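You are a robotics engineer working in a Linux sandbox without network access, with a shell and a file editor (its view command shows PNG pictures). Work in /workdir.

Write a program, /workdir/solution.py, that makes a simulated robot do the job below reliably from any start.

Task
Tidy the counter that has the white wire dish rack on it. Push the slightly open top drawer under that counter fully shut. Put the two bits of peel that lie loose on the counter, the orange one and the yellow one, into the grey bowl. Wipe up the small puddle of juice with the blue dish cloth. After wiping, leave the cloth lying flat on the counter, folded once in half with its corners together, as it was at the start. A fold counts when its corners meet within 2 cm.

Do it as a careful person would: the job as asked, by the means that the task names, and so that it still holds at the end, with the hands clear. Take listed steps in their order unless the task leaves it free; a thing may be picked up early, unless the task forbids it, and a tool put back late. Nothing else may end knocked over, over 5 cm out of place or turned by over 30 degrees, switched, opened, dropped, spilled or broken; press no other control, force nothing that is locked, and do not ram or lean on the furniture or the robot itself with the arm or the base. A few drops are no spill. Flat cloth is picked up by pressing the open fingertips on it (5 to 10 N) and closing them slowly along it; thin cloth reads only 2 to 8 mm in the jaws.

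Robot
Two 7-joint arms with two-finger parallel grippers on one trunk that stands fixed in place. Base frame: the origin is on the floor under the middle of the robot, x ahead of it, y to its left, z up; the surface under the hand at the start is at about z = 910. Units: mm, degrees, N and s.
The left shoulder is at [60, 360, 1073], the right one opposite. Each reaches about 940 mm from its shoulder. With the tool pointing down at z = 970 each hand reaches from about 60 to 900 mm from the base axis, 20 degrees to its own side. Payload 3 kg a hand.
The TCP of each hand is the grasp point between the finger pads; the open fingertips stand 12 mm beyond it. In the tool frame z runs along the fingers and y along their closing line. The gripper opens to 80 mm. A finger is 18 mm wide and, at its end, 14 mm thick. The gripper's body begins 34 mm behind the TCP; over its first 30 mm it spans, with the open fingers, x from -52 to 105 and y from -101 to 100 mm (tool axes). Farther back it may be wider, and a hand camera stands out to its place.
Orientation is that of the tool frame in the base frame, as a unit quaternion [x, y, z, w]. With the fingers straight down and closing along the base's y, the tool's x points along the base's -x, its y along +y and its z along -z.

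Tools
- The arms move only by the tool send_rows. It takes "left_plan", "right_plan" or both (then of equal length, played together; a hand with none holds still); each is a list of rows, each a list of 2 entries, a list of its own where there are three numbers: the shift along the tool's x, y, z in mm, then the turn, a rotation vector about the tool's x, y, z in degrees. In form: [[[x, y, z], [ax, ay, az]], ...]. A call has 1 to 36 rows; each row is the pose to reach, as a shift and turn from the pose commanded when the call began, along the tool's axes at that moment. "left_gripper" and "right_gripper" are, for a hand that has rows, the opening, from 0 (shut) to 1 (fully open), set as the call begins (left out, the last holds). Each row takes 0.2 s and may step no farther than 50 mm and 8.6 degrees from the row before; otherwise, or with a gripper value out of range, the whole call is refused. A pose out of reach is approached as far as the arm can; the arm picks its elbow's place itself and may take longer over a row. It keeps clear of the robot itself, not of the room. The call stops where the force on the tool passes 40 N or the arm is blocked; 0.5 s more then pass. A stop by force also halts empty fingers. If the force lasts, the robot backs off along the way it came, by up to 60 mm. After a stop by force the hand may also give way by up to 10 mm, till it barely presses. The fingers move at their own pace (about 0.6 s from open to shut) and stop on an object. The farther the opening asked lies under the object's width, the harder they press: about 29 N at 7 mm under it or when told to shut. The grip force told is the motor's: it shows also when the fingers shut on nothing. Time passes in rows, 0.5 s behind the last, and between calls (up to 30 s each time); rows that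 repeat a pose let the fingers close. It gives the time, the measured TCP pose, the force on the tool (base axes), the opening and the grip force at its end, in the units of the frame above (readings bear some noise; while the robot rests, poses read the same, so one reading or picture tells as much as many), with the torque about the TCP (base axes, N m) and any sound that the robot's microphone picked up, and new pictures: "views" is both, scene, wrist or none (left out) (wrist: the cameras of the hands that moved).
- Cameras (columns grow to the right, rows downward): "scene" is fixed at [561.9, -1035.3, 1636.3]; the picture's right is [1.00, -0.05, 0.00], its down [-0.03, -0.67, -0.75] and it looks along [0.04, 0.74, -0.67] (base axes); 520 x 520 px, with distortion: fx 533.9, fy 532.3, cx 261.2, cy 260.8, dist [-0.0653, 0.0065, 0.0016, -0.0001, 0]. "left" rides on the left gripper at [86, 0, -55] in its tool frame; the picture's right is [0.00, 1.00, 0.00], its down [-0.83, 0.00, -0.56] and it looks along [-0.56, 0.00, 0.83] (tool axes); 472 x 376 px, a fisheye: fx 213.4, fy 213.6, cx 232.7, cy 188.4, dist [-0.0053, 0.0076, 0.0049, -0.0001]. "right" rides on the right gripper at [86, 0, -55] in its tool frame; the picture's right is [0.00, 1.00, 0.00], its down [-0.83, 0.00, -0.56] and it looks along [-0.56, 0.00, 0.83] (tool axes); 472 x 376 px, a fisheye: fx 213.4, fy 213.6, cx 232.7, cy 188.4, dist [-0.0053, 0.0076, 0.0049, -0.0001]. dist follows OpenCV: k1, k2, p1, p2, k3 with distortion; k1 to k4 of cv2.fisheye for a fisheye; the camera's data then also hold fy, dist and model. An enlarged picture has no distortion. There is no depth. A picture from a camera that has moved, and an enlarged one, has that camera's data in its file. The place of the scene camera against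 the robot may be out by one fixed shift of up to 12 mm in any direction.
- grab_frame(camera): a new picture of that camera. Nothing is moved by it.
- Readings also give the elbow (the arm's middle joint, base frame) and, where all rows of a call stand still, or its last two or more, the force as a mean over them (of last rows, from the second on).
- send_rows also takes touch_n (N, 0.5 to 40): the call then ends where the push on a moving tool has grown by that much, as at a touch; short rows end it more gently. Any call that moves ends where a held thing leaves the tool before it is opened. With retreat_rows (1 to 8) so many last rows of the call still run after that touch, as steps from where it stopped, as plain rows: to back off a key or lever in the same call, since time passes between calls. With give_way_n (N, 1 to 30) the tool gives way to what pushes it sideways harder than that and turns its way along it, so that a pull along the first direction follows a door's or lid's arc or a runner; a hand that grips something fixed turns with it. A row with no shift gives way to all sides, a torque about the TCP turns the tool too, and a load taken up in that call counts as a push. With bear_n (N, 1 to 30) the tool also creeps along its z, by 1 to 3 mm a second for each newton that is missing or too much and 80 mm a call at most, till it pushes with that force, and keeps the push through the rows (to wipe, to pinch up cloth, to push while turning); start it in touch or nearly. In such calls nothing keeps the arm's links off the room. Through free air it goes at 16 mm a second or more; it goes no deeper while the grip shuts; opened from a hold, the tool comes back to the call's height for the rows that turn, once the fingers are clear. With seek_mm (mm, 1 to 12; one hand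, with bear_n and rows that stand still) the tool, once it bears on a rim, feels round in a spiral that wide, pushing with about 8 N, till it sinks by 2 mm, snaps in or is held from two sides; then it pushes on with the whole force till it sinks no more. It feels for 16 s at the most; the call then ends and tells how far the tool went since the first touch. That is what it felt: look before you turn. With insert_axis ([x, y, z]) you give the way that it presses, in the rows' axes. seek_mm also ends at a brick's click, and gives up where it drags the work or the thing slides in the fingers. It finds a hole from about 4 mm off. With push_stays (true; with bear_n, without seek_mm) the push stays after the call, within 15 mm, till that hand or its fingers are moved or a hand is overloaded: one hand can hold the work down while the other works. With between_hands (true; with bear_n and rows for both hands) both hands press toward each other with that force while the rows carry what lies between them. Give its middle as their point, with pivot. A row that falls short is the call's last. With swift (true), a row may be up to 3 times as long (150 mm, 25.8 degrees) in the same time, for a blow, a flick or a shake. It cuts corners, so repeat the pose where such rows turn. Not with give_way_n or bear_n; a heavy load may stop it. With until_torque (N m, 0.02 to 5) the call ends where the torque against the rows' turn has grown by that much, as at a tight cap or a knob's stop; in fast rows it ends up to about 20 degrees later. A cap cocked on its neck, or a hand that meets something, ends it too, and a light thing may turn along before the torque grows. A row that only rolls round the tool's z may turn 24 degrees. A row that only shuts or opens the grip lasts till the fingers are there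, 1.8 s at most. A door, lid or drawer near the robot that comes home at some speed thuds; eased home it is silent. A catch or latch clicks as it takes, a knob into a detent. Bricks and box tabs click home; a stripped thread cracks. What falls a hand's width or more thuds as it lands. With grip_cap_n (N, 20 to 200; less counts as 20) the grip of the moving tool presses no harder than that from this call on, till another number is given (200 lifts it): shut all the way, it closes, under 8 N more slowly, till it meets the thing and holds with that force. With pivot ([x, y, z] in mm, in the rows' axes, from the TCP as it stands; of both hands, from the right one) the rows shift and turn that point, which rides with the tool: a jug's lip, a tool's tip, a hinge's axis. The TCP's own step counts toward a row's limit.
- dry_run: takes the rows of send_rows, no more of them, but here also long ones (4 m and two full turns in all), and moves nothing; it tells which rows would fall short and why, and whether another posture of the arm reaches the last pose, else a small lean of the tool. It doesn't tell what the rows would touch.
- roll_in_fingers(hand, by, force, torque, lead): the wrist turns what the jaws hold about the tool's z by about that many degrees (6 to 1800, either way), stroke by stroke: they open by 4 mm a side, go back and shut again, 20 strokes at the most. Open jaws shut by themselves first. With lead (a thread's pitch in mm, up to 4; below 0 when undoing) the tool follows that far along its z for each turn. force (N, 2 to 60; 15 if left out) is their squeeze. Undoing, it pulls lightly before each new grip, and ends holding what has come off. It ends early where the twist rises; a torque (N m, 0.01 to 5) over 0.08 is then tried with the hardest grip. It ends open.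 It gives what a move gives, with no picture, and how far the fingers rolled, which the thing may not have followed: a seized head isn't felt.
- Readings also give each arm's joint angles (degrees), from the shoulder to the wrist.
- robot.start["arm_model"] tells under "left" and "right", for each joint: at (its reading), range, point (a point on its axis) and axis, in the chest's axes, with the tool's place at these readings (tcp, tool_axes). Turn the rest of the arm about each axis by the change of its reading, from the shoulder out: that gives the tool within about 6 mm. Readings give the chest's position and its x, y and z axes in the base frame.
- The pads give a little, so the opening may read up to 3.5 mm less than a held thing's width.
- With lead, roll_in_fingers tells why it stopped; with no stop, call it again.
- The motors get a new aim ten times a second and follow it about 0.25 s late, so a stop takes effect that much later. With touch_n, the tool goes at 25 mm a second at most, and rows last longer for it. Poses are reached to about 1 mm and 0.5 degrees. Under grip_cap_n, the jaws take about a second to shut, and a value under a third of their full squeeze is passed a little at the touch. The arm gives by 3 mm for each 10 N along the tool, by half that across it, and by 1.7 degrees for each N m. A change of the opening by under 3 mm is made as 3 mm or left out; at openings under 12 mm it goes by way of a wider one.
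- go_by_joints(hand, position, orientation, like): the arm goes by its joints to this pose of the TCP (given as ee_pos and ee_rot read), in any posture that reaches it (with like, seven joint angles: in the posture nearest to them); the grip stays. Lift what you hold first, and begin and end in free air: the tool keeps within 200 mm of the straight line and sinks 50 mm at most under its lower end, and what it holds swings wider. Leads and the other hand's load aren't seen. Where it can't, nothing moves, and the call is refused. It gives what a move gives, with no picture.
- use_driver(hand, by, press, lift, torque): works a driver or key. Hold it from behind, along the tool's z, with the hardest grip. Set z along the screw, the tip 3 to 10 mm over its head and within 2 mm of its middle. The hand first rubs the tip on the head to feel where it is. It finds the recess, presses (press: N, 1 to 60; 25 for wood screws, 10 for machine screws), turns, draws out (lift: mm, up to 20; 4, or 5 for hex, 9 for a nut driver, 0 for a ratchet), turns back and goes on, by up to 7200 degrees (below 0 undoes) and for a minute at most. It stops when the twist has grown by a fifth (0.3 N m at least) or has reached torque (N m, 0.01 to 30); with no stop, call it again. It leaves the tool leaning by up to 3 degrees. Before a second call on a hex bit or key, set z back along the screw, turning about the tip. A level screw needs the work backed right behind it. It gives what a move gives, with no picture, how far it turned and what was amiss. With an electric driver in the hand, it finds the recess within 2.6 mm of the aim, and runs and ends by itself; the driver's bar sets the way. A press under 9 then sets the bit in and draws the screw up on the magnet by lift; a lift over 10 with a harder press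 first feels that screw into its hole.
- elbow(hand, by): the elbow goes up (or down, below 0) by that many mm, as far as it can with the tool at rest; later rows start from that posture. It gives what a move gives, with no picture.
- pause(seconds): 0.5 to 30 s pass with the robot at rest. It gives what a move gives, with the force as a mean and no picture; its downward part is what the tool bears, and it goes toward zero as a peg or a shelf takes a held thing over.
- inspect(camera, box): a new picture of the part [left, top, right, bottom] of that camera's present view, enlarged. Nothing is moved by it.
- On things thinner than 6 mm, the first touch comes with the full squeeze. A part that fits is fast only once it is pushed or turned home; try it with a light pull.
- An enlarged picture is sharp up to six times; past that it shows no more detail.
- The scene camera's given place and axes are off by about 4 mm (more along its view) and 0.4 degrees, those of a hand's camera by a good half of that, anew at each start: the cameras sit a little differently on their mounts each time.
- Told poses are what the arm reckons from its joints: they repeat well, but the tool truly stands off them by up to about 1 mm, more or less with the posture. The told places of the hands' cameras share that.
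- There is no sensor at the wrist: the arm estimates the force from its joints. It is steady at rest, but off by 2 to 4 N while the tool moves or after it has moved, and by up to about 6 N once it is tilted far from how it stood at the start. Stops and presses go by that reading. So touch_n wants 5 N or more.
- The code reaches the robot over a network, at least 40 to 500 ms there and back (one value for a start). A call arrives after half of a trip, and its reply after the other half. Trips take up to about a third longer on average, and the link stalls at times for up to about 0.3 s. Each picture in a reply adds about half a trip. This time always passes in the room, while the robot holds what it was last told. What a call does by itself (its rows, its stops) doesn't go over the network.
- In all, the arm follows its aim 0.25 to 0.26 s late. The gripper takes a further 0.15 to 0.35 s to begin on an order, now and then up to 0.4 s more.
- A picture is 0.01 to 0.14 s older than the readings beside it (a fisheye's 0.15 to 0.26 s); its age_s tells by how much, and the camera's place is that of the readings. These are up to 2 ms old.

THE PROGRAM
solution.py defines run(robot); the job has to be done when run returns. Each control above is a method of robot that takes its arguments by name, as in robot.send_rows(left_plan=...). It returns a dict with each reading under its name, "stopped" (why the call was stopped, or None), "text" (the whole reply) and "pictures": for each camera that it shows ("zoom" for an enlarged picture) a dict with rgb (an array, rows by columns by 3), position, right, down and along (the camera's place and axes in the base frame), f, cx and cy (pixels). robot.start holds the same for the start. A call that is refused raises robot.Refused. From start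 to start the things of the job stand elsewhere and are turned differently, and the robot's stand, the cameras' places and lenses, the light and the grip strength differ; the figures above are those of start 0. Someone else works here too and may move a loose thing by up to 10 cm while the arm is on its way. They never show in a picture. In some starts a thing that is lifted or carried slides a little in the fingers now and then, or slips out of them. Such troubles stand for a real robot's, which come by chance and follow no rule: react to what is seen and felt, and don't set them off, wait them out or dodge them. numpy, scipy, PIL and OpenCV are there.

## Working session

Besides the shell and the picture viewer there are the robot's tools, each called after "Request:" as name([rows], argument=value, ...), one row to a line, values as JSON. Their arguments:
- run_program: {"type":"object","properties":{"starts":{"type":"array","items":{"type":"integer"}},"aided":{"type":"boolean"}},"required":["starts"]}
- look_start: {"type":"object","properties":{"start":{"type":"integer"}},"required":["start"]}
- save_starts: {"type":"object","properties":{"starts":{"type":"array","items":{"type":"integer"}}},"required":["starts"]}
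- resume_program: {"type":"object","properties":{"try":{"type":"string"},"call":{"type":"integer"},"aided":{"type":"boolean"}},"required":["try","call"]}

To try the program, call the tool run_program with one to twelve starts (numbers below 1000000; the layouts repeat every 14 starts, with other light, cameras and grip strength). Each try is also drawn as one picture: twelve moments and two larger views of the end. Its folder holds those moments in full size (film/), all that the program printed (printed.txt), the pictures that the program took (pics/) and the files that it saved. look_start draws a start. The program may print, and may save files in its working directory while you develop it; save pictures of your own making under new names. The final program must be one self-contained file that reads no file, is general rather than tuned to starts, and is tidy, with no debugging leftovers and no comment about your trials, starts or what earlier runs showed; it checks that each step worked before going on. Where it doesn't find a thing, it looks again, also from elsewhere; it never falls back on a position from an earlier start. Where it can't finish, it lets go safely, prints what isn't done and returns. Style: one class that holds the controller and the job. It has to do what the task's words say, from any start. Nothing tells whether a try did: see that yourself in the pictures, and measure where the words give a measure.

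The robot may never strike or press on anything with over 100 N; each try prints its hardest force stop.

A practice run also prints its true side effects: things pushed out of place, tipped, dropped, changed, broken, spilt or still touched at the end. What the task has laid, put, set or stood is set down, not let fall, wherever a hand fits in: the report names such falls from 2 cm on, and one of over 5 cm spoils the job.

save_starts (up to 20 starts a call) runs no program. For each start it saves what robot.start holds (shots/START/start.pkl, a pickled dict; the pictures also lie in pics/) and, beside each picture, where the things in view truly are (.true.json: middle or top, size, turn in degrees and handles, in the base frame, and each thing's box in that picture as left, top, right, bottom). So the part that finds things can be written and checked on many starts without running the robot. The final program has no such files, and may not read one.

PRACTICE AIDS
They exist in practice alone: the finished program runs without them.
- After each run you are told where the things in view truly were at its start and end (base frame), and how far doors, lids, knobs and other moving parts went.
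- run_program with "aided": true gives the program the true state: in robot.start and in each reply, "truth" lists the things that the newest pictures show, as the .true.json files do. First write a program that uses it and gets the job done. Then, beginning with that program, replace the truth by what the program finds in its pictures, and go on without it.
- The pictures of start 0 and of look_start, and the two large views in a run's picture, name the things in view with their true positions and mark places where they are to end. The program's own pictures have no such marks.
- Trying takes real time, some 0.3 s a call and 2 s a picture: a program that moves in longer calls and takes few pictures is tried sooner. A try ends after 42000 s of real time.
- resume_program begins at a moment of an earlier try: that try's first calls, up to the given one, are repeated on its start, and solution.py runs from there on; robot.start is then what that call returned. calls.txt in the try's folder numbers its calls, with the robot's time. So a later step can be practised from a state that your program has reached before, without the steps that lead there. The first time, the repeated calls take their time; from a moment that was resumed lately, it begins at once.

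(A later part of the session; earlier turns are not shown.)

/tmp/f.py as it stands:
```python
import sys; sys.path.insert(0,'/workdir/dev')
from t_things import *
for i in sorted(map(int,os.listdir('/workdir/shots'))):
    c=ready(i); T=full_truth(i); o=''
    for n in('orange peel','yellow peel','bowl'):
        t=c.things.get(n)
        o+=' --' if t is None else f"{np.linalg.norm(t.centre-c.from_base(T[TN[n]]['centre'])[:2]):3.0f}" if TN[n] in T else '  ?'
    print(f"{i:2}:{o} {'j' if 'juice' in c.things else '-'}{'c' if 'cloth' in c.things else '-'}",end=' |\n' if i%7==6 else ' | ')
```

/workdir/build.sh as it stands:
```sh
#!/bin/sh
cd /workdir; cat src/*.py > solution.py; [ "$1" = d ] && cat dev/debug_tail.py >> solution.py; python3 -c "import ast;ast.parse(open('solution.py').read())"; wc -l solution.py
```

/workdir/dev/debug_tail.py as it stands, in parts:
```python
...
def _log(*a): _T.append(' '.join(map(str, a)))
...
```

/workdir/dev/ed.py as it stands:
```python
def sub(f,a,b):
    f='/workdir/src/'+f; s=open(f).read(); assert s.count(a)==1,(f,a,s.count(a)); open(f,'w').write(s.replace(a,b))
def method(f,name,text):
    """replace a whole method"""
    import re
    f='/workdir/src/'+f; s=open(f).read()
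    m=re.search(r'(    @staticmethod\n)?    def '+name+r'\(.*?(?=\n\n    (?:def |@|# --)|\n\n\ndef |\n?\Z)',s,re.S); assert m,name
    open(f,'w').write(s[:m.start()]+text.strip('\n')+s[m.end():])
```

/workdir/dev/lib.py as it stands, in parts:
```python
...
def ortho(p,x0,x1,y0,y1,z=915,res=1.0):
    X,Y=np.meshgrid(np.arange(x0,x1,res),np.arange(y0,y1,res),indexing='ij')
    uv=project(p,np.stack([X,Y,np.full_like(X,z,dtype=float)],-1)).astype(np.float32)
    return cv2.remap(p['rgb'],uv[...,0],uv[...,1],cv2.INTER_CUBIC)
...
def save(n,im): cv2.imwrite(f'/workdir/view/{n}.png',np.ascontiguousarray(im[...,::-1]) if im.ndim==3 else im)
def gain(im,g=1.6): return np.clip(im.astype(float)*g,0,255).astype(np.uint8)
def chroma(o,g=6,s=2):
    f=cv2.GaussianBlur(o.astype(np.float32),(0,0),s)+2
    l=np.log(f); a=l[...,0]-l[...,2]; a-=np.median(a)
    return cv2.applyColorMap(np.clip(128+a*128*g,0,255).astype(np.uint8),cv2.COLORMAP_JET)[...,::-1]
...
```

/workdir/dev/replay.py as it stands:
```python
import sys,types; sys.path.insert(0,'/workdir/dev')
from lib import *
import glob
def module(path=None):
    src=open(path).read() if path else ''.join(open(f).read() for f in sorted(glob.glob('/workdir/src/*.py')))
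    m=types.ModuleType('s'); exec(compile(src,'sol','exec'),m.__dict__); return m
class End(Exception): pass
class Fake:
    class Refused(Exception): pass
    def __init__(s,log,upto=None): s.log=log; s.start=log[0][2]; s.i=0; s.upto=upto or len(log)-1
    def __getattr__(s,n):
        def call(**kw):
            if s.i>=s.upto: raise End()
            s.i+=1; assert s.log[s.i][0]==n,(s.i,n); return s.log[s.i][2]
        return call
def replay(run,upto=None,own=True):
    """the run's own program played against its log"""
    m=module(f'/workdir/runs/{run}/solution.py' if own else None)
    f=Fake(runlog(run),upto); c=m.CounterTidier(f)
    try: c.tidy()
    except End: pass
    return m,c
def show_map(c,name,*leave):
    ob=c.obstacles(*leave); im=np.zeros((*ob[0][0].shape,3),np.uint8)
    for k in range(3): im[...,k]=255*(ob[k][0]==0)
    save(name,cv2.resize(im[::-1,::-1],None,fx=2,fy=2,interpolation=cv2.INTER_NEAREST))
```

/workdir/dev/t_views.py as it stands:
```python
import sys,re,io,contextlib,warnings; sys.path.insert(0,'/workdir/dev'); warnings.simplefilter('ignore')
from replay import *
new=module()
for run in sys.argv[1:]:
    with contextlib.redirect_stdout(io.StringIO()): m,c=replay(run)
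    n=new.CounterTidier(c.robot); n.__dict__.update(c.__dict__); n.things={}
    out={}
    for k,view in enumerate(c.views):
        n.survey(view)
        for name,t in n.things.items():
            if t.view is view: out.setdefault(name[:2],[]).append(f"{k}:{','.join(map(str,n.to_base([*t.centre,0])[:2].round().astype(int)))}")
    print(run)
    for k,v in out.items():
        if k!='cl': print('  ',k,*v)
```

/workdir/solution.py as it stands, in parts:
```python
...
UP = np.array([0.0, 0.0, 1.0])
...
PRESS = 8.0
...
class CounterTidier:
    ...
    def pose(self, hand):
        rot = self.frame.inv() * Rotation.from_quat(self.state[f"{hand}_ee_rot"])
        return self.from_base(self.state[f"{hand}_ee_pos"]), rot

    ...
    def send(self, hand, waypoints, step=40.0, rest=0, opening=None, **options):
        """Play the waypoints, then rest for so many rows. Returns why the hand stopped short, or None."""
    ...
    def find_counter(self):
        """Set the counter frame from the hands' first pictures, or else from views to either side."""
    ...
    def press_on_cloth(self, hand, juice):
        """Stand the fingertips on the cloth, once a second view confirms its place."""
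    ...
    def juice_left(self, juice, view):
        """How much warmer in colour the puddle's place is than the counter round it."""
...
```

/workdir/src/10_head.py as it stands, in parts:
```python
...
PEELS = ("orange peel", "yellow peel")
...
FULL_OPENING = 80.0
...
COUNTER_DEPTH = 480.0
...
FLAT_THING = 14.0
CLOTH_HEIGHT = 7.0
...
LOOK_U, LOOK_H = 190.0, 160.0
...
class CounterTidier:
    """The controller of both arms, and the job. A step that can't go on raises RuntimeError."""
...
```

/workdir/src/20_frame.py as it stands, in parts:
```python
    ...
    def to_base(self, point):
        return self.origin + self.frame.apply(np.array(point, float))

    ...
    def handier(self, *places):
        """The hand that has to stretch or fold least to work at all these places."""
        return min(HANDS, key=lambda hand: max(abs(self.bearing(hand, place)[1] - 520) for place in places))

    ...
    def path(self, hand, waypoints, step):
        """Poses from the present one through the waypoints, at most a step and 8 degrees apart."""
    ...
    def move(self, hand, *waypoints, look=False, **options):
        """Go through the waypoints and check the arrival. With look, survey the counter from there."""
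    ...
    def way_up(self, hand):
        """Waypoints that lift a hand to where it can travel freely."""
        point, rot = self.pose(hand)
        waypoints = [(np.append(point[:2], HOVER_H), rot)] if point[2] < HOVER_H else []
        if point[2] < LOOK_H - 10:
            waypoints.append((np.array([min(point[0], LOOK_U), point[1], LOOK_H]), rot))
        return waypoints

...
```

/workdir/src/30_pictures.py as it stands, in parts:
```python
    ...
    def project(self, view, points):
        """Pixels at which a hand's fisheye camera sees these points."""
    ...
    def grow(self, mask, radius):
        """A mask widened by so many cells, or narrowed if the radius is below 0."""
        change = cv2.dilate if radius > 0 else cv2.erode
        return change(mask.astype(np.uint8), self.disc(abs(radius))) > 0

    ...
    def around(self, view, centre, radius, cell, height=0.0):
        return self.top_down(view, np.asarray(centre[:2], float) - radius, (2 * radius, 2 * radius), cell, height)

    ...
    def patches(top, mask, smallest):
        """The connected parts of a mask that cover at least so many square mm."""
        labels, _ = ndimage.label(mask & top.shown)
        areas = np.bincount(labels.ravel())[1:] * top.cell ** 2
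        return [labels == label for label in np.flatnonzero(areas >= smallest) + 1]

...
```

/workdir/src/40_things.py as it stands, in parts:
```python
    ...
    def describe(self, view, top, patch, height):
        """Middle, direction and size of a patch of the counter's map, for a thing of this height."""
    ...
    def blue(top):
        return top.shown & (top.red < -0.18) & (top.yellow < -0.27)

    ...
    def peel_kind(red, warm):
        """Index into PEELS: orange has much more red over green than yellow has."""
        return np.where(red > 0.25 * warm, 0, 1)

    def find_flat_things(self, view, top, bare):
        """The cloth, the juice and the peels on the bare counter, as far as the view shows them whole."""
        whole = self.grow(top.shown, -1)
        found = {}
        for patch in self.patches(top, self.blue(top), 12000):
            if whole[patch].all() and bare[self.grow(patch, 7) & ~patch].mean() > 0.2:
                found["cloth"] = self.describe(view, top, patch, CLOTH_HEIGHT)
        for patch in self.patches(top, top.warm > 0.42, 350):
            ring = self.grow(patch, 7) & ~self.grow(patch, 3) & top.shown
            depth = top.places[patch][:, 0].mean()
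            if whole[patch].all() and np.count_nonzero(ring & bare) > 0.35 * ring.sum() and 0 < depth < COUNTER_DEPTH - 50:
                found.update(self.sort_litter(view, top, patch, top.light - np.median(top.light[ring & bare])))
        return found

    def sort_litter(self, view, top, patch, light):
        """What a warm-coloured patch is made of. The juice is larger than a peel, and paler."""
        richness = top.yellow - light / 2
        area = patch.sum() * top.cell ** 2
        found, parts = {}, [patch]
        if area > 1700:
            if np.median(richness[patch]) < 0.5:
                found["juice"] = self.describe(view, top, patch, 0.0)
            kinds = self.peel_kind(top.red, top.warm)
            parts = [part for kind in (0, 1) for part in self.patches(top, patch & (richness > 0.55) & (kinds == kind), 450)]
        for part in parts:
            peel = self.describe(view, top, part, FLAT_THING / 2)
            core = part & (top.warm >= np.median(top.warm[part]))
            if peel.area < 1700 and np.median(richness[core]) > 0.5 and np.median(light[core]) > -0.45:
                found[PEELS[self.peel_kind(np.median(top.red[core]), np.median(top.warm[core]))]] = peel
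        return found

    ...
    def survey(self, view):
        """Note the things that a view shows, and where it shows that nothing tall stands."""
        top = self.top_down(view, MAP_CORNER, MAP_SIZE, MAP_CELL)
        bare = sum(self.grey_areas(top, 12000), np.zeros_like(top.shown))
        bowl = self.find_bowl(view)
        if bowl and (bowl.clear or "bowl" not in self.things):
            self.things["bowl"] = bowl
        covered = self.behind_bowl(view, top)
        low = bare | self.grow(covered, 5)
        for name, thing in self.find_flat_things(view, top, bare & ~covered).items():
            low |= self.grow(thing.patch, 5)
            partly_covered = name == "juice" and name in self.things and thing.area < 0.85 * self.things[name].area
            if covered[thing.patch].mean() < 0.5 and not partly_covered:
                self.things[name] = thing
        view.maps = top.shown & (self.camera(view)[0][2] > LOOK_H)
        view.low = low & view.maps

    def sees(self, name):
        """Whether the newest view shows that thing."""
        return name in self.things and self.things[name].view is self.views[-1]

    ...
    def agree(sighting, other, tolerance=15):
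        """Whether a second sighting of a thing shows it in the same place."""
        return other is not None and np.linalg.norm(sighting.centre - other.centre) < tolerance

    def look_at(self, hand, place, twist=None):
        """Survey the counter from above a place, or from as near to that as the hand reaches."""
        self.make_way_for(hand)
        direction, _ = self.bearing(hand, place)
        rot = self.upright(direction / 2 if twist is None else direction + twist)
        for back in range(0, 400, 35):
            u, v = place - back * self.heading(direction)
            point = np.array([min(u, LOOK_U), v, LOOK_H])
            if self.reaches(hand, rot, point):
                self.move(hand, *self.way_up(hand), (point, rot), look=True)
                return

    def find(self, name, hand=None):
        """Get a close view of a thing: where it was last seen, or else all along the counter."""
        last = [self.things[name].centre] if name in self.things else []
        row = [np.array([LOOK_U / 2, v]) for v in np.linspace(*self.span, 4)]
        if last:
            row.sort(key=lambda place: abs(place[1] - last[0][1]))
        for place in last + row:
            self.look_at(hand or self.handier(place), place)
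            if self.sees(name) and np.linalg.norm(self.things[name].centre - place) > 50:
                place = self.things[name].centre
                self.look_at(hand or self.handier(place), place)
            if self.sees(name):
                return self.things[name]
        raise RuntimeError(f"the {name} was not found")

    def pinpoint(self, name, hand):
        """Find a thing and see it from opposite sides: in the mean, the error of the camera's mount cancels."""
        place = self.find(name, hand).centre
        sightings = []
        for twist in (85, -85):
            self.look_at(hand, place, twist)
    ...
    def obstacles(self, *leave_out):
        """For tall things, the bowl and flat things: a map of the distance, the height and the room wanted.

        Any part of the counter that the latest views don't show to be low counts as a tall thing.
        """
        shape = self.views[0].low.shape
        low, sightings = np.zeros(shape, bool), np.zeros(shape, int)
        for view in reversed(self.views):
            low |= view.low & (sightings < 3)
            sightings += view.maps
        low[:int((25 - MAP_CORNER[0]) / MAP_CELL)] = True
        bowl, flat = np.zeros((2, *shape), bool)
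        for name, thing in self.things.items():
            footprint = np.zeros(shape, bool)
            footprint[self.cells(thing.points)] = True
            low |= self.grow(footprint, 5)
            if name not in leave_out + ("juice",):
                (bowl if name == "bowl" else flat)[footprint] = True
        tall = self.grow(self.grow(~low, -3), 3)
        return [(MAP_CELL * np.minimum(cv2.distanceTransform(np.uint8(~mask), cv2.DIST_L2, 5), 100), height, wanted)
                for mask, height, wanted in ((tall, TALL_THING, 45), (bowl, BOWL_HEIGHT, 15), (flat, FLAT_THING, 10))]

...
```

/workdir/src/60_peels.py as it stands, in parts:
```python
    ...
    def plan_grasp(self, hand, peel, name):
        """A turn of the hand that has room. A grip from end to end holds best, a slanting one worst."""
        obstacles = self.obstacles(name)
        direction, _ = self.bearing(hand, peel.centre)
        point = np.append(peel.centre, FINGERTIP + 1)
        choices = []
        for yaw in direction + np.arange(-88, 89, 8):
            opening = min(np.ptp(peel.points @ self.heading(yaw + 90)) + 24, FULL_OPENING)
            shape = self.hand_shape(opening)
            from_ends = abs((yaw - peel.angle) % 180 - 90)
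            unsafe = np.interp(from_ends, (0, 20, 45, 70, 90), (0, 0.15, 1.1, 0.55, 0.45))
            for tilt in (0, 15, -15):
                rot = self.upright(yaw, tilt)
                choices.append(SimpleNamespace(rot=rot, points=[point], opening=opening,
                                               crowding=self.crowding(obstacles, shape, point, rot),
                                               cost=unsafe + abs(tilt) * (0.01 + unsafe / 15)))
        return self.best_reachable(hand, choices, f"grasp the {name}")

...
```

View /workdir/view/o.png

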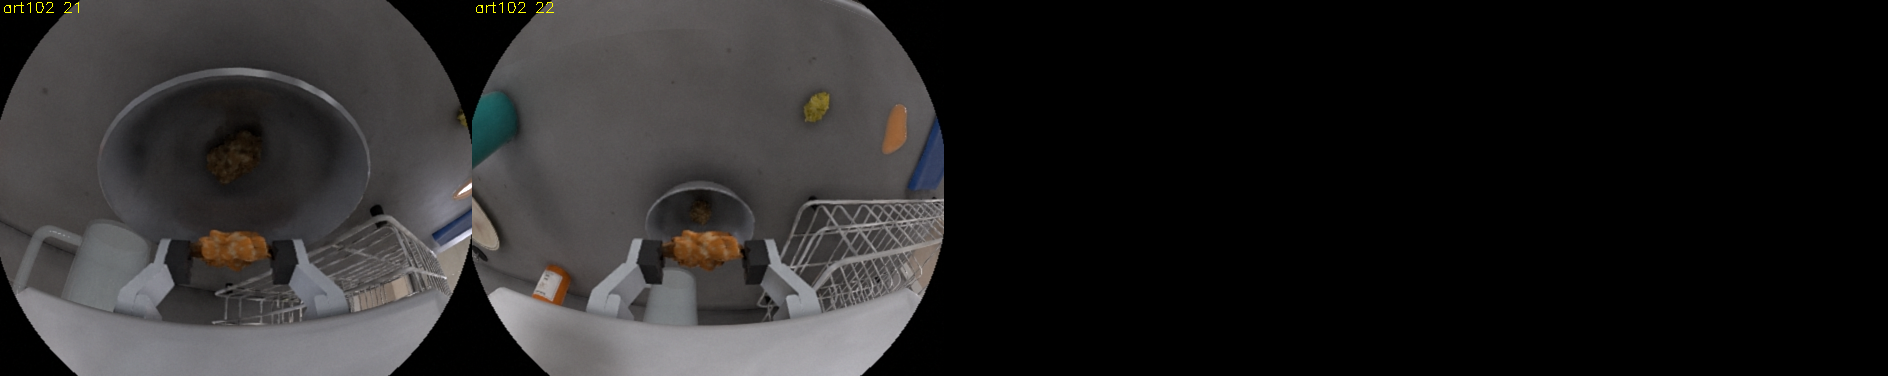

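```bash
cd /workdir && cat > /tmp/e.py <<'E'
import sys; sys.path.insert(0,'/workdir/dev')
from ed import *
method('40_things.py','find','''    def find(self, name, hand=None):
        """Get a close view of a thing: where it was last seen, or else all along the counter."""
        if name in self.things and self.look_closely(name, hand):
            return self.things[name]
        for v in np.linspace(*self.span, 4):
            place = np.array([LOOK_U / 2, v])
            self.look_at(hand or self.handier(place), place)
            if self.sees(name) and self.look_closely(name, hand):
                return self.things[name]
        raise RuntimeError(f"the {name} was not found")

    def look_closely(self, name, hand):
        """Whether a thing is seen from above its latest place, from one of three sides."""
        for twist in (None, 85, -85):
            known = self.things[name]
            self.look_at(hand or self.handier(known.centre), known.centre, twist)
            if self.sees(name) and self.agree(self.things[name], known, tolerance=50):
                return True
        return False
''')
sub('40_things.py',"self.move(hand, *self.way_up(hand), (point, rot), look=True)","opening = None if hand == self.holding else FULL_OPENING\n                self.move(hand, *self.way_up(hand), (point, rot), opening=opening, look=True)")
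sub('40_things.py','''        if bowl and (bowl.clear or "bowl" not in self.things):''','''        if bowl and (bowl.clear or self.agree(bowl, self.things.get("bowl", bowl))):''')
sub('40_things.py','''            if whole[patch].all() and bare[self.grow(patch, 7) & ~patch].mean() > 0.2:
                found["cloth"]''','''            if lies_on_counter(patch, 0.2):
                found["cloth"]''')
method('40_things.py','find_flat_things','''    def find_flat_things(self, view, top, bare):
        """The cloth, the juice and the peels on the bare counter, as far as the view shows them whole."""
        whole = self.grow(top.shown, -1)
        found = {}
        for kind, mask, smallest in (("blue", self.blue(top), 15000), ("warm", top.warm > 0.42, 350)):
            for patch in self.patches(top, mask, smallest):
                ring = self.grow(patch, 7) & ~self.grow(patch, 3) & top.shown
                on_counter = 0 < top.places[patch][:, 0].mean() < COUNTER_DEPTH - 50
                if not (on_counter and whole[patch].all() and np.count_nonzero(ring & bare) > 0.3 * ring.sum()):
                    continue
                if kind == "blue":
                    found["cloth"] = self.describe(view, top, patch, CLOTH_HEIGHT)
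                else:
                    found.update(self.sort_litter(view, top, patch, top.light - np.median(top.light[ring & bare])))
        return found
''')
sub('60_peels.py',"for tilt in (0, 15, -15):","for tilt in (0, 15, -15, -30):")
sub('60_peels.py',"cost=unsafe + abs(tilt) * (0.01 + unsafe / 15)))","cost=unsafe + (tilt / 15) ** 2 * (0.15 + unsafe)))")
E
python3 /tmp/e.py; ./build.sh d
sed -i "s/if k!='cl': print/if k in os.environ.get('K','bo or ye ju'): print/; s/^import sys,re/import os,sys,re/" dev/t_views.py
K="cl bo" python3 dev/t_views.py 010_start103 010_start102 010_start118 010_start109; python3 /tmp/f.py
cat > /tmp/g.py <<'E'
# paste a peel onto the juice / beside the other peel, and see what the survey makes of it
import os,sys,re,io,contextlib,warnings; sys.path.insert(0,'/workdir/dev'); warnings.simplefilter('ignore')
from replay import *
new=module(); ims=[]
for run in ('010_start103','010_start101','010_start112','009_start105'):
    with contextlib.redirect_stdout(io.StringIO()): m,c=replay(run)
    n=new.CounterTidier(c.robot); n.__dict__.update(c.__dict__)
    for view in c.views[2:]:
        n.things={}; n.survey(view); T=dict(n.things)
        if all(k in T for k in('juice','orange peel','yellow peel')): break
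    else: continue
    for src,dst,off in (('orange peel','juice',(0,0)),('yellow peel','juice',(10,25)),('orange peel','juice',(0,35)),('orange peel','yellow peel',(0,27))):
        a=n.project(view,[*T[src].centre,7]); goal=T[dst].centre+off; b=n.project(view,[*goal,7]); d=(b-a).round().astype(int)
        L=view.layers.copy(); msk=np.zeros(L.shape[:2],np.uint8); cv2.fillConvexPoly(msk,cv2.convexHull(n.project(view,np.c_[T[src].points,np.full(len(T[src].points),7)]).round().astype(np.int32)),1)
        y,x=np.nonzero(msk); L[y+d[1],x+d[0]]=view.layers[y,x]; y,x=np.nonzero(cv2.dilate(msk,np.ones((7,7)))); L[y,x,:2]=0
        v=new.SimpleNamespace(pic=view.pic,layers=L,shown=view.shown); n.things={}; n.survey(v)
        print(run,src[:2],'on',dst[:2],{k[:2]:((t.centre-(goal if k==src else T[k].centre)).round().tolist(),round(t.area)) for k,t in n.things.items() if k not in('bowl','cloth')})
E
python3 /tmp/g.py
```

```text
1089 solution.py
010_start103
   bo 0:738,-315 1:740,-323 2:738,-325 3:740,-323 7:744,-321 8:740,-325 9:742,-325 10:740,-323 11:740,-319 12:738,-319 14:740,-323 15:742,-323 17:742,-323 18:740,-323 19:740,-329
   cl 15:713,93
010_start102
   bo 0:868,-318 1:862,-322 2:866,-320 3:864,-318 4:864,-324 5:864,-316 7:868,-318 10:858,-330 12:860,-316 14:870,-324 15:860,-324 16:860,-324 17:864,-316 18:864,-322 19:862,-314 21:872,-322 22:860,-322 26:870,-318
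   cl 0:710,104 1:706,92 24:711,103 26:711,100 27:710,102
010_start118
   cl 0:604,-392 1:604,-401 4:606,-399 17:606,-398 18:606,-399 20:604,-398 21:604,-401
   bo 2:215,-820 3:215,-820 8:218,-823 9:215,-820 10:215,-820 11:215,-820 12:215,-823 13:216,-819 15:218,-820 16:215,-820
010_start109
   bo 1:733,-339 2:731,-341 3:733,-339 5:735,-341 7:733,-341 8:731,-341 9:731,-339 14:731,-341 15:731,-339 17:733,-343 18:733,-341
   cl 19:712,197 20:712,198 23:710,195
 0:  5  3 10 jc |  1:  1  2  8 jc |  2:  6  4  3 jc |  3:  2  2  8 jc |  4:  1  1  6 jc |  5:  3  4  7 jc |  6:  4  5  ? jc |
 7:  5  4  9 jc |  8:  3  4  6 jc |  9:  2  1  4 jc | 10:  3  4  8 jc | 11:  2  1  3 jc | 12:  3  6  6 jc | 13:  4  4  7 jc |
14:  2  2  6 jc | 15:  1  2  7 jc | 16:  4  4  6 jc | 17:  1  1  5 jc | 18:  0  2  3 jc | 19:  2  4  8 jc | 20:  4  6  ? jc |
21:  1  3  4 jc | 22:  5  8  8 jc | 23:  3  4  2 jc | 24:  4  5  7 jc | 25:  5  3  5 jc | 26:  5  5 11 jc | 27:  9  6  7 jc |
28:  3  3  4 jc | 29:  3  3  8 jc | 30:  1  2  4 jc | 31:  3  3  5 jc | 32:  2  2  7 jc | 33:  1  1  6 jc | 34:  3  4  ? jc |
35:  3  2  8 jc | 36:  8  6  8 j- | 37:  5  5 12 jc | 38:  2  2  6 jc | 39:  5  4 10 jc | 40:  4  5  8 jc | 41:  4  1  5 jc |
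42:  2  3  3 jc | 43:  1  1  6 jc | 44:  2  2  7 jc | 45:  4  3  8 jc | 46:  7  8  4 jc | 47:  2  2  8 jc | 48:  2  6 -- jc |
49:  8  6 14 jc | 50:  2  5  7 jc | 53:  6  3 13 jc | 62:  3  4  ? jc |
76:  4  6  ? jc |
010_start103 or on ju {'ye': ([0.0, 0.0], 748), 'ju': ([-0.0, -0.0], 2925), 'or': ([1.0, -1.0], 631)}
010_start103 ye on ju {'or': ([0.0, 0.0], 841), 'ju': ([5.0, 9.0], 3843), 'ye': ([2.0, 2.0], 1270)}
010_start103 or on ju {'ye': ([0.0, 0.0], 748), 'ju': ([1.0, 11.0], 4050), 'or': ([2.0, 0.0], 866)}
010_start103 or on ye {'or': ([0.0, -15.0], 1320), 'ju': ([0.0, 0.0], 2934)}
010_start101 or on ju {'ye': ([0.0, 0.0], 773), 'ju': ([-0.0, 0.0], 2916), 'or': ([2.0, 1.0], 731)}
010_start101 ye on ju {'ju': ([4.0, 10.0], 3825), 'ye': ([2.0, 1.0], 1269), 'or': ([0.0, 0.0], 874)}
010_start101 or on ju {'ye': ([0.0, 0.0], 773), 'ju': ([0.0, 12.0], 3951), 'or': ([2.0, 2.0], 925)}
010_start101 or on ye {'or': ([-0.0, -15.0], 1370), 'ju': ([0.0, 0.0], 2889)}
010_start112 or on ju {'ye': ([0.0, 0.0], 976)}
010_start112 ye on ju {'or': ([0.0, 0.0], 900)}
010_start112 or on ju {'ye': ([0.0, 0.0], 976)}
010_start112 or on ye {'or': ([-1.0, -2.0], 992), 'ye': ([1.0, -4.0], 706), 'ju': ([0.0, 0.0], 2619)}
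009_start105 or on ju {'ye': ([0.0, 0.0], 790)}
009_start105 ye on ju {'ju': ([4.0, 13.0], 4005), 'ye': ([-0.0, -0.0], 1328), 'or': ([0.0, 0.0], 874)}
009_start105 or on ju {'ye': ([0.0, 0.0], 790)}
009_start105 or on ye {'ju': ([0.0, 0.0], 2835), 'or': ([2.0, 3.0], 1270), 'ye': ([0.0, -4.0], 454)}
```

```bash
cd /workdir && cat > /tmp/e.py <<'E'
import sys; sys.path.insert(0,'/workdir/dev')
from ed import *
method('40_things.py','sort_litter','''    def sort_litter(self, view, top, patch, light):
        """What a warm-coloured patch is made of. The juice is larger than a peel, and paler."""
        richness = top.yellow - light / 2
        large = patch.sum() * top.cell ** 2 > 1700
        found = {}
        if large and np.percentile(richness[patch], 35) < 0.47:
            found["juice"] = self.describe(view, top, patch, 0.0)
        kinds = self.peel_kind(top.red, top.warm)
        parts = [part for kind in (0, 1) for part in self.patches(top, patch & (richness > 0.55) & (kinds == kind), 400)]
        for part in parts if large or len(parts) > 1 else [patch]:
            core = part & (top.warm >= np.median(top.warm[part]))
            if np.median(richness[core]) > 0.5 and np.median(light[core]) > -0.45:
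                name = PEELS[self.peel_kind(np.median(top.red[core]), np.median(top.warm[core]))]
                found[name] = self.describe(view, top, part, FLAT_THING / 2)
        return {name: thing for name, thing in found.items() if name == "juice" or thing.area < 1700}
''')
E
python3 /tmp/e.py; cat >> /tmp/g.py <<'E'
        top=n.around(v,T['juice'].centre,100,1.0); ims.append(np.clip(np.dstack([top.warm*200,top.shown*60,(top.edge>1)*200]),0,255).astype(np.uint8))
save('o',np.vstack([np.hstack(ims[i:i+8]) for i in (0,8)]))
E
python3 /tmp/g.py
```

```text
010_start103 or on ju {'ye': ([0.0, 0.0], 748), 'ju': ([-0.0, -0.0], 2925), 'or': ([1.0, -1.0], 631)}
010_start103 ye on ju {'or': ([0.0, 0.0], 841), 'ju': ([5.0, 9.0], 3843), 'ye': ([2.0, 2.0], 1270)}
010_start103 or on ju {'ye': ([0.0, 0.0], 748), 'ju': ([1.0, 11.0], 4050), 'or': ([2.0, 0.0], 866)}
010_start103 or on ye {'or': ([0.0, 0.0], 387), 'ye': ([1.0, -1.0], 673), 'ju': ([0.0, 0.0], 2934)}
010_start101 or on ju {'ye': ([0.0, 0.0], 773), 'ju': ([-0.0, 0.0], 2916), 'or': ([2.0, 1.0], 731)}
010_start101 ye on ju {'ju': ([4.0, 10.0], 3825), 'ye': ([2.0, 1.0], 1269), 'or': ([0.0, 0.0], 874)}
010_start101 or on ju {'ye': ([0.0, 0.0], 773), 'ju': ([0.0, 12.0], 3951), 'or': ([2.0, 2.0], 925)}
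010_start101 or on ye {'or': ([1.0, 0.0], 513), 'ye': ([1.0, -1.0], 639), 'ju': ([0.0, 0.0], 2889)}
010_start112 or on ju {'ye': ([0.0, 0.0], 976)}
010_start112 ye on ju {'or': ([0.0, 0.0], 900), 'ju': ([9.0, 20.0], 4914)}
010_start112 or on ju {'ye': ([0.0, 0.0], 976), 'ju': ([3.0, 29.0], 5787)}
010_start112 or on ye {'or': ([-1.0, -2.0], 992), 'ye': ([1.0, -4.0], 706), 'ju': ([0.0, 0.0], 2619)}
009_start105 or on ju {'ye': ([0.0, 0.0], 790)}
009_start105 ye on ju {'ju': ([4.0, 13.0], 4005), 'ye': ([-0.0, -0.0], 1328), 'or': ([0.0, 0.0], 874)}
009_start105 or on ju {'ye': ([0.0, 0.0], 790)}
009_start105 or on ye {'ju': ([0.0, 0.0], 2835), 'or': ([2.0, 3.0], 1270), 'ye': ([0.0, -4.0], 454)}
```

View /workdir/view/o.png

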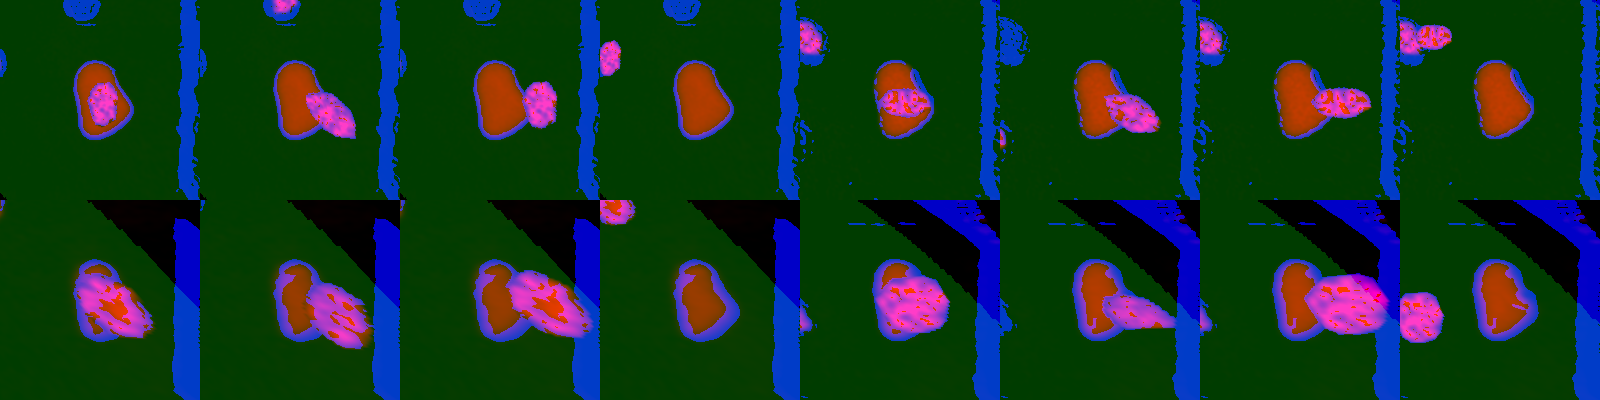

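```bash
cd /workdir && cat > dev/fake_tail.py <<'E'


_done = set()
def _stale(method, key, shift):
    f = getattr(CounterTidier, method)
    def g(self, *a, **k):
        o = f(self, *a, **k); name = key(a)
        if name and name not in _done:
            _done.add(name); t = a[2] if method == 'lay_in_bowl' else o
            t.centre = t.centre + shift[name]; t.points = t.points + shift[name]; _log('STALE', name)
        return o
    setattr(CounterTidier, method, g)
_stale('pinpoint', lambda a: a[0], {'orange peel': np.array([10., 70.]), 'yellow peel': np.array([-20., 25.])})
_stale('find', lambda a: a[0] if a[0] in ('bowl', 'cloth') else None, {'bowl': np.array([-30., 75.]), 'cloth': np.array([0., -45.])})
E
sed -i 's|\[ "$1" = d \] && cat dev/debug_tail.py >> solution.py;|[ -n "$1" ] \&\& cat dev/debug_tail.py >> solution.py; [ "$1" = f ] \&\& cat dev/fake_tail.py >> solution.py;|' build.sh; cat build.sh; ./build.sh f
```

```text
#!/bin/sh
cd /workdir; cat src/*.py > solution.py; [ -n "$1" ] && cat dev/debug_tail.py >> solution.py; [ "$1" = f ] && cat dev/fake_tail.py >> solution.py; python3 -c "import ast;ast.parse(open('solution.py').read())"; wc -l solution.py
1102 solution.py
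```

Request:
run_program(starts=[103,116,119,120])

```text
start 103: the program ran to its end; ended at 204 s after 61 calls; force stops 0; side effects: none; picture: runs/011_start103/film.png
truly, at the start (base frame, mm): towel cabinet top drawer middle [763.0, 76.0, 761.0], slid to 60.0 (shut 0.0, open 400.0); orange peel middle [622.0, -67.0, 922.0], turned 173.0 degrees; scrap bowl top [739.0, -323.0, 920.0], turned 12.0 degrees; lemon rind middle [686.0, -168.0, 922.0], turned 71.0 degrees; dish cloth middle [710.0, 101.0, 921.0], its own corners [[599.0, 156.0, 918.0], [599.0, 152.0, 925.0], [819.0, 150.0, 924.0], [819.0, 154.0, 918.0]], 52% lying open; sink counter top [895.0, -215.0, 915.0], turned -90.0 degrees; scrap bowl middle [739.0, -323.0, 938.0], turned 12.0 degrees; potato peel middle [739.0, -323.0, 927.0], turned 12.0 degrees
truly, at the end (base frame, mm): towel cabinet top drawer middle [823.0, 76.0, 761.0], slid to 0.0 (shut 0.0, open 400.0); orange peel middle [750.0, -304.0, 931.0], turned 175.0 degrees; scrap bowl top [739.0, -323.0, 920.0], turned 12.0 degrees; lemon rind middle [749.0, -341.0, 932.0], turned 26.0 degrees; dish cloth middle [712.0, 51.0, 921.0], its own corners [[602.0, 107.0, 918.0], [602.0, 103.0, 925.0], [822.0, 98.0, 924.0], [822.0, 103.0, 918.0]], 52% lying open; sink counter top [895.0, -215.0, 915.0], turned -90.0 degrees; mug middle [704.0, -620.0, 963.0], turned -150.0 degrees; scrap bowl middle [739.0, -323.0, 938.0], turned 12.0 degrees; potato peel middle [738.0, -325.0, 927.0], turned 12.0 degrees
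truly, parts that move: towel cabinet top drawer slides from 0 (shut) to 400 (open) mm: 60 at the start, -0 to 60 on the way, 0 at the end; towel cabinet second drawer slides from 0 (shut) to 400 (open) mm: 0 at the start, 0 to 0 on the way, 0 at the end; towel cabinet third drawer slides from 0 (shut) to 400 (open) mm: 0 at the start, 0 to 0 on the way, 0 at the end; cutlery cabinet top drawer slides from 0 (shut) to 400 (open) mm: 0 at the start, 0 to 0 on the way, 0 at the end; cutlery cabinet second drawer slides from 0 (shut) to 400 (open) mm: 0 at the start, 0 to 0 on the way, 0 at the end
8 stopped in row 24 (right hand): the force on the tool changed by as mu heard: thud
!! plan_grasp the right hand has no room or reach to grasp the orange peel
!! pick_up the right hand has no room or reach to grasp the orange peel
The counter is tidy.

start 116: the program ran to its end; ended at 232 s after 65 calls; force stops 0; side effects: none; picture: runs/011_start116/film.png
truly, at the start (base frame, mm): towel cabinet top drawer middle [763.0, 76.0, 761.0], slid to 60.0 (shut 0.0, open 400.0); orange peel middle [732.0, -257.0, 922.0], turned -112.0 degrees; scrap bowl top [868.0, -322.0, 920.0], turned -7.0 degrees; lemon rind middle [722.0, -197.0, 922.0], turned -20.0 degrees; dish cloth middle [710.0, 101.0, 921.0], its own corners [[599.0, 156.0, 918.0], [599.0, 152.0, 925.0], [819.0, 150.0, 924.0], [819.0, 154.0, 918.0]], 52% lying open; sink counter top [895.0, -215.0, 915.0], turned -90.0 degrees; scrap bowl middle [868.0, -322.0, 938.0], turned -7.0 degrees; mug middle [704.0, -619.0, 963.0], turned -150.0 degrees; potato peel middle [868.0, -322.0, 927.0], turned -7.0 degrees
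truly, at the end (base frame, mm): towel cabinet top drawer middle [823.0, 76.0, 761.0], slid to -0.0 (shut 0.0, open 400.0); orange peel middle [883.0, -306.0, 931.0], turned -38.0 degrees; scrap bowl top [868.0, -322.0, 920.0], turned -7.0 degrees; lemon rind middle [863.0, -342.0, 931.0], turned -12.0 degrees; dish cloth middle [709.0, 98.0, 921.0], its own corners [[598.0, 154.0, 918.0], [599.0, 150.0, 925.0], [819.0, 145.0, 924.0], [818.0, 149.0, 918.0]], 52% lying open; sink counter top [895.0, -215.0, 915.0], turned -90.0 degrees; mug middle [704.0, -619.0, 963.0], turned -150.0 degrees
truly, parts that move: towel cabinet top drawer slides from 0 (shut) to 400 (open) mm: 60 at the start, -0 to 60 on the way, -0 at the end; towel cabinet second drawer slides from 0 (shut) to 400 (open) mm: 0 at the start, 0 to 0 on the way, 0 at the end; towel cabinet third drawer slides from 0 (shut) to 400 (open) mm: 0 at the start, 0 to 0 on the way, 0 at the end; cutlery cabinet top drawer slides from 0 (shut) to 400 (open) mm: 0 at the start, 0 to 0 on the way, 0 at the end; cutlery cabinet second drawer slides from 0 (shut) to 400 (open) mm: 0 at the start, 0 to 0 on the way, 0 at the end; hand soap pump slides from 0 (shut) to 16 (open) mm: -0 at the start, -0 to -0 on the way, -0 at the end
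9 stopped in row 30 (right hand): the force on the tool changed by as mu heard: thud
The counter is tidy.

start 119: the program ran to its end; ended at 215 s after 62 calls; force stops 0; side effects: none; picture: runs/011_start119/film.png
truly, at the start (base frame, mm): towel cabinet top drawer middle [813.0, 26.0, 761.0], slid to 60.0 (shut 0.0, open 400.0); orange peel middle [773.0, -384.0, 922.0], turned 153.0 degrees; scrap bowl top [701.0, -510.0, 920.0], turned 23.0 degrees; lemon rind middle [794.0, -216.0, 922.0], turned -111.0 degrees; dish cloth middle [760.0, 51.0, 921.0], its own corners [[649.0, 106.0, 918.0], [649.0, 102.0, 925.0], [869.0, 100.0, 924.0], [869.0, 104.0, 918.0]], 52% lying open; sink counter top [945.0, -265.0, 915.0], turned -90.0 degrees; scrap bowl middle [701.0, -510.0, 938.0], turned 23.0 degrees; potato peel middle [701.0, -510.0, 927.0], turned 23.0 degrees; mug middle [754.0, -669.0, 963.0], turned -150.0 degrees
truly, at the end (base frame, mm): towel cabinet top drawer middle [873.0, 26.0, 761.0], slid to 0.0 (shut 0.0, open 400.0); orange peel middle [720.0, -515.0, 927.0], turned 61.0 degrees; scrap bowl top [701.0, -510.0, 920.0], turned 23.0 degrees; lemon rind middle [699.0, -533.0, 932.0], turned 152.0 degrees; dish cloth middle [761.0, 47.0, 921.0], its own corners [[651.0, 104.0, 918.0], [651.0, 100.0, 925.0], [871.0, 92.0, 924.0], [870.0, 97.0, 918.0]], 52% lying open; sink counter top [945.0, -265.0, 915.0], turned -90.0 degrees; potato peel middle [693.0, -503.0, 927.0], turned 39.0 degrees; scrap bowl middle [701.0, -510.0, 938.0], turned 23.0 degrees
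truly, parts that move: towel cabinet top drawer slides from 0 (shut) to 400 (open) mm: 60 at the start, -0 to 60 on the way, 0 at the end; towel cabinet second drawer slides from 0 (shut) to 400 (open) mm: 0 at the start, 0 to 0 on the way, 0 at the end; towel cabinet third drawer slides from 0 (shut) to 400 (open) mm: 0 at the start, 0 to 0 on the way, 0 at the end; cutlery cabinet top drawer slides from 0 (shut) to 400 (open) mm: 0 at the start, 0 to 0 on the way, 0 at the end; cutlery cabinet second drawer slides from 0 (shut) to 400 (open) mm: 0 at the start, 0 to 0 on the way, 0 at the end; dishwasher program dial turns from 0 (shut) to 240 (open) degrees: 0 at the start, 0 to 0 on the way, 0 at the end
8 stopped in row 27 (right hand): the force on the tool changed by as mu heard: thud
The counter is tidy.

start 120: the program ran to its end; ended at 244 s after 67 calls; force stops 0; side effects: none; picture: runs/011_start120/film.png
truly, at the start (base frame, mm): towel cabinet top drawer middle [763.0, 76.0, 761.0], slid to 60.0 (shut 0.0, open 400.0); orange peel middle [642.0, -2.0, 922.0], turned 154.0 degrees; scrap bowl top [675.0, -344.0, 920.0], turned -111.0 degrees; lemon rind middle [871.0, -318.0, 922.0], turned -58.0 degrees; dish cloth middle [710.0, 101.0, 921.0], its own corners [[599.0, 156.0, 918.0], [599.0, 152.0, 925.0], [819.0, 150.0, 924.0], [819.0, 154.0, 918.0]], 52% lying open; sink counter top [895.0, -215.0, 915.0], turned -90.0 degrees; scrap bowl middle [675.0, -344.0, 938.0], turned -111.0 degrees; potato peel middle [675.0, -344.0, 927.0], turned -111.0 degrees
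truly, at the end (base frame, mm): towel cabinet top drawer middle [823.0, 76.0, 761.0], slid to 0.0 (shut 0.0, open 400.0); orange peel middle [697.0, -342.0, 931.0], turned 115.0 degrees; scrap bowl top [675.0, -344.0, 920.0], turned -111.0 degrees; lemon rind middle [667.0, -367.0, 933.0], turned -26.0 degrees; dish cloth middle [709.0, 96.0, 921.0], its own corners [[599.0, 154.0, 918.0], [600.0, 149.0, 925.0], [819.0, 142.0, 924.0], [819.0, 147.0, 918.0]], 53% lying open; sink counter top [895.0, -215.0, 915.0], turned -90.0 degrees; scrap bowl middle [675.0, -344.0, 938.0], turned -111.0 degrees; potato peel middle [673.0, -344.0, 927.0], turned -112.0 degrees; mug middle [704.0, -620.0, 963.0], turned -150.0 degrees
truly, parts that move: towel cabinet top drawer slides from 0 (shut) to 400 (open) mm: 60 at the start, -0 to 60 on the way, 0 at the end; towel cabinet second drawer slides from 0 (shut) to 400 (open) mm: 0 at the start, 0 to 0 on the way, 0 at the end; towel cabinet third drawer slides from 0 (shut) to 400 (open) mm: 0 at the start, 0 to 0 on the way, 0 at the end; cutlery cabinet top drawer slides from 0 (shut) to 400 (open) mm: 0 at the start, 0 to 0 on the way, 0 at the end
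9 stopped in row 25 (right hand): the force on the tool changed by as mu heard: thud
!! plan_grasp the right hand has no room or reach to grasp the orange peel
!! pick_up the right hand has no room or reach to grasp the orange peel
The counter is tidy.
```

```bash
cd /workdir && cat > /tmp/e.py <<'E'
import sys; sys.path.insert(0,'/workdir/dev')
from ed import *
sub('40_things.py','''        low = bare | self.grow(covered, 5)
''','''        view.blue = sum(self.patches(top, self.blue(top) & (top.places[..., 0] > 0), 2000), np.zeros_like(top.shown))
        low = bare | self.grow(covered | view.blue, 5)
''')
sub('40_things.py','''        bowl, flat = np.zeros((2, *shape), bool)
''','''        bowl, flat = np.zeros((2, *shape), bool)
        if "cloth" not in leave_out:
            flat = np.any([view.blue for view in self.views[-3:]], axis=0)
''')
E
python3 /tmp/e.py
cat > dev/t_juice.py <<'E'
import os,sys,re,io,contextlib,warnings; sys.path.insert(0,'/workdir/dev'); warnings.simplefilter('ignore')
from replay import *
ims=[]
for run in sys.argv[1:]:
    with contextlib.redirect_stdout(io.StringIO()): m,c=replay(run)
    j=c.things['juice']; p=c.to_base([*j.centre,0]); row=[]
    for pic in (j.view.pic,c.views[-2].pic):
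        o=ortho(pic,p[0]-110,p[0]+110,p[1]-90,p[1]+90,res=1.25); row+=[gain(o,1.4)]
    row+=[chroma(o,6,1.2)]; im=np.vstack(row); cv2.putText(im,run[-3:],(2,12),0,.45,(255,255,0)); ims.append(im)
save('o',np.hstack(ims))
E
python3 dev/t_juice.py 010_start101 010_start102 010_start107 010_start108 010_start109 010_start111 010_start112 010_start113 010_start118 011_start119
```

```text
(no output)
```

View /workdir/view/o.png

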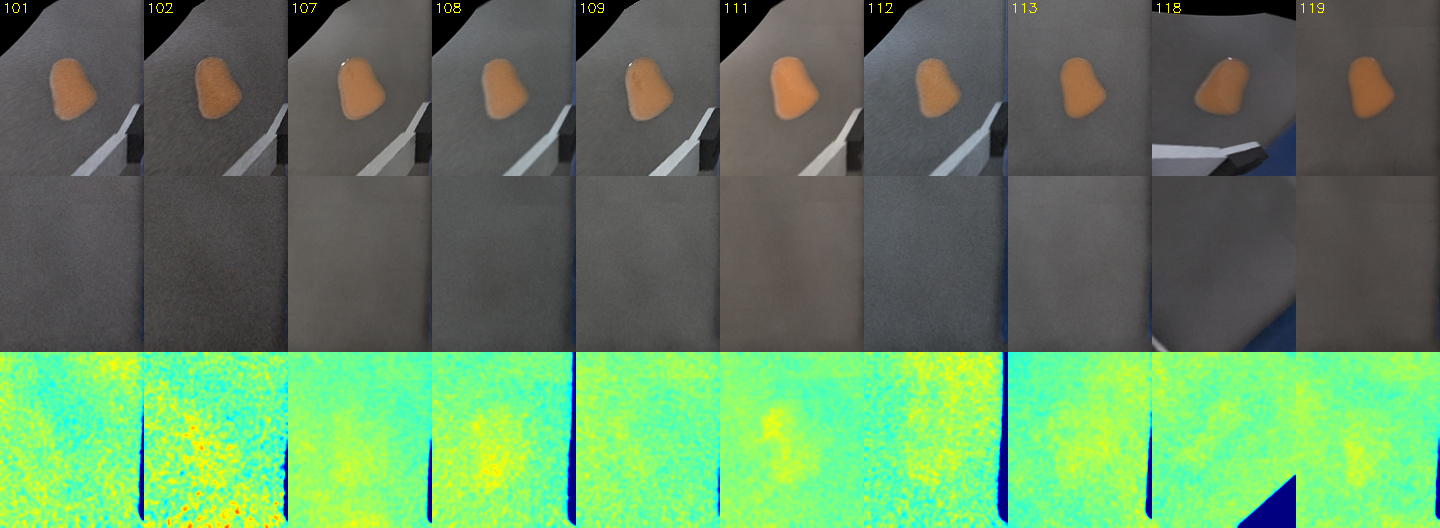

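```bash
cd /workdir && sed -i 's/for pic in (j.view.pic,c.views\[-2\].pic):/for pic in (j.view.pic,c.views[-1].pic):/' dev/t_juice.py && python3 dev/t_juice.py 010_start101 010_start102 010_start107 010_start108 010_start109 010_start111 010_start112 010_start113 010_start118 011_start119
```

```text
(no output)
```

View /workdir/view/o.png

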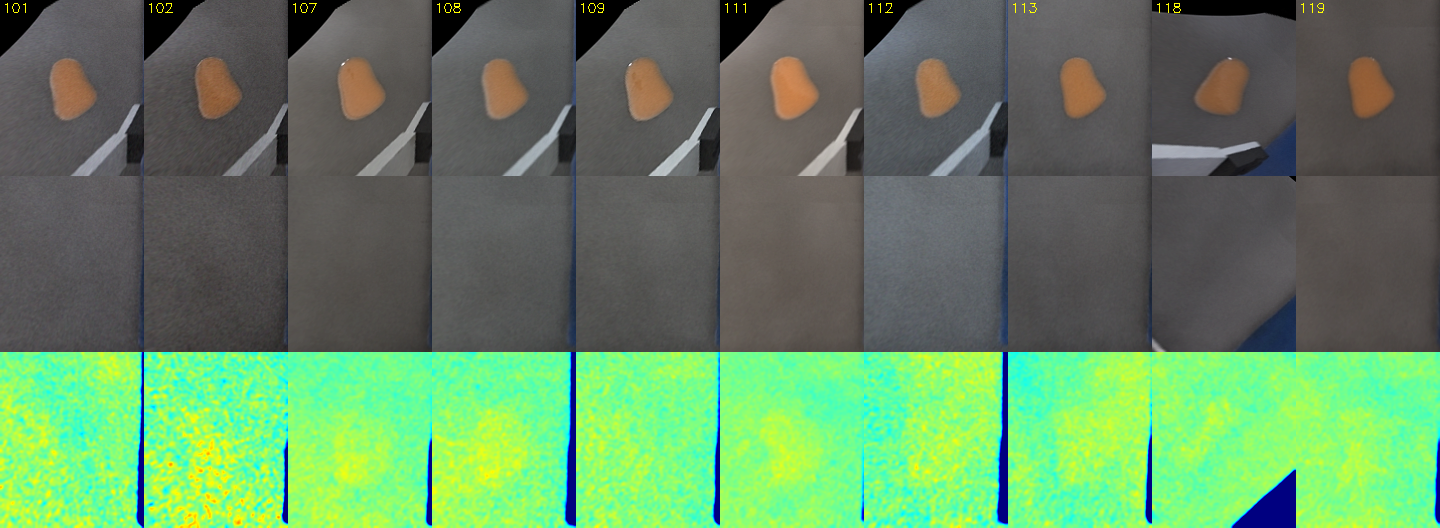

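```bash
cd /workdir && ./build.sh d && cat >> solution.py <<'E'


def _tidy(self):
    self.find_counter()
    juice = self.find("juice"); hand = self.handier(self.things.get("cloth", juice).centre, juice.centre)
    self.look_at(hand, juice.centre); juice = self.things["juice"]
    for k, (n, du) in enumerate(((1, 0), (3, 0), (4, 0), (7, 0), (5, -50))):
        cloth, wipe = self.press_on_cloth(hand, juice)
        point, rot = self.pose(hand)
        _, there, back, home = ((point + target - wipe.points[0], rot) for target in wipe.points)
        d = np.array([du, 0, 0.]); there, back = (there[0] + d, rot), (back[0] + d, rot)
        self.send(hand, [(point, rot)], rest=2, bear_n=PRESS)
        self.move(hand, *[there, back] * n, step=11, bear_n=PRESS); self.move(hand, home, step=11, bear_n=PRESS)
        self.move(hand, (self.pose(hand)[0] + 40 * UP, rot), step=10)
        self.look_at(hand, juice.centre)
        print(hand, n, du, round(self.juice_left(juice, self.views[-1]), 3), 'view', len(self.views) - 1)
CounterTidier.tidy = _tidy
E
```

```text
1091 solution.py
```

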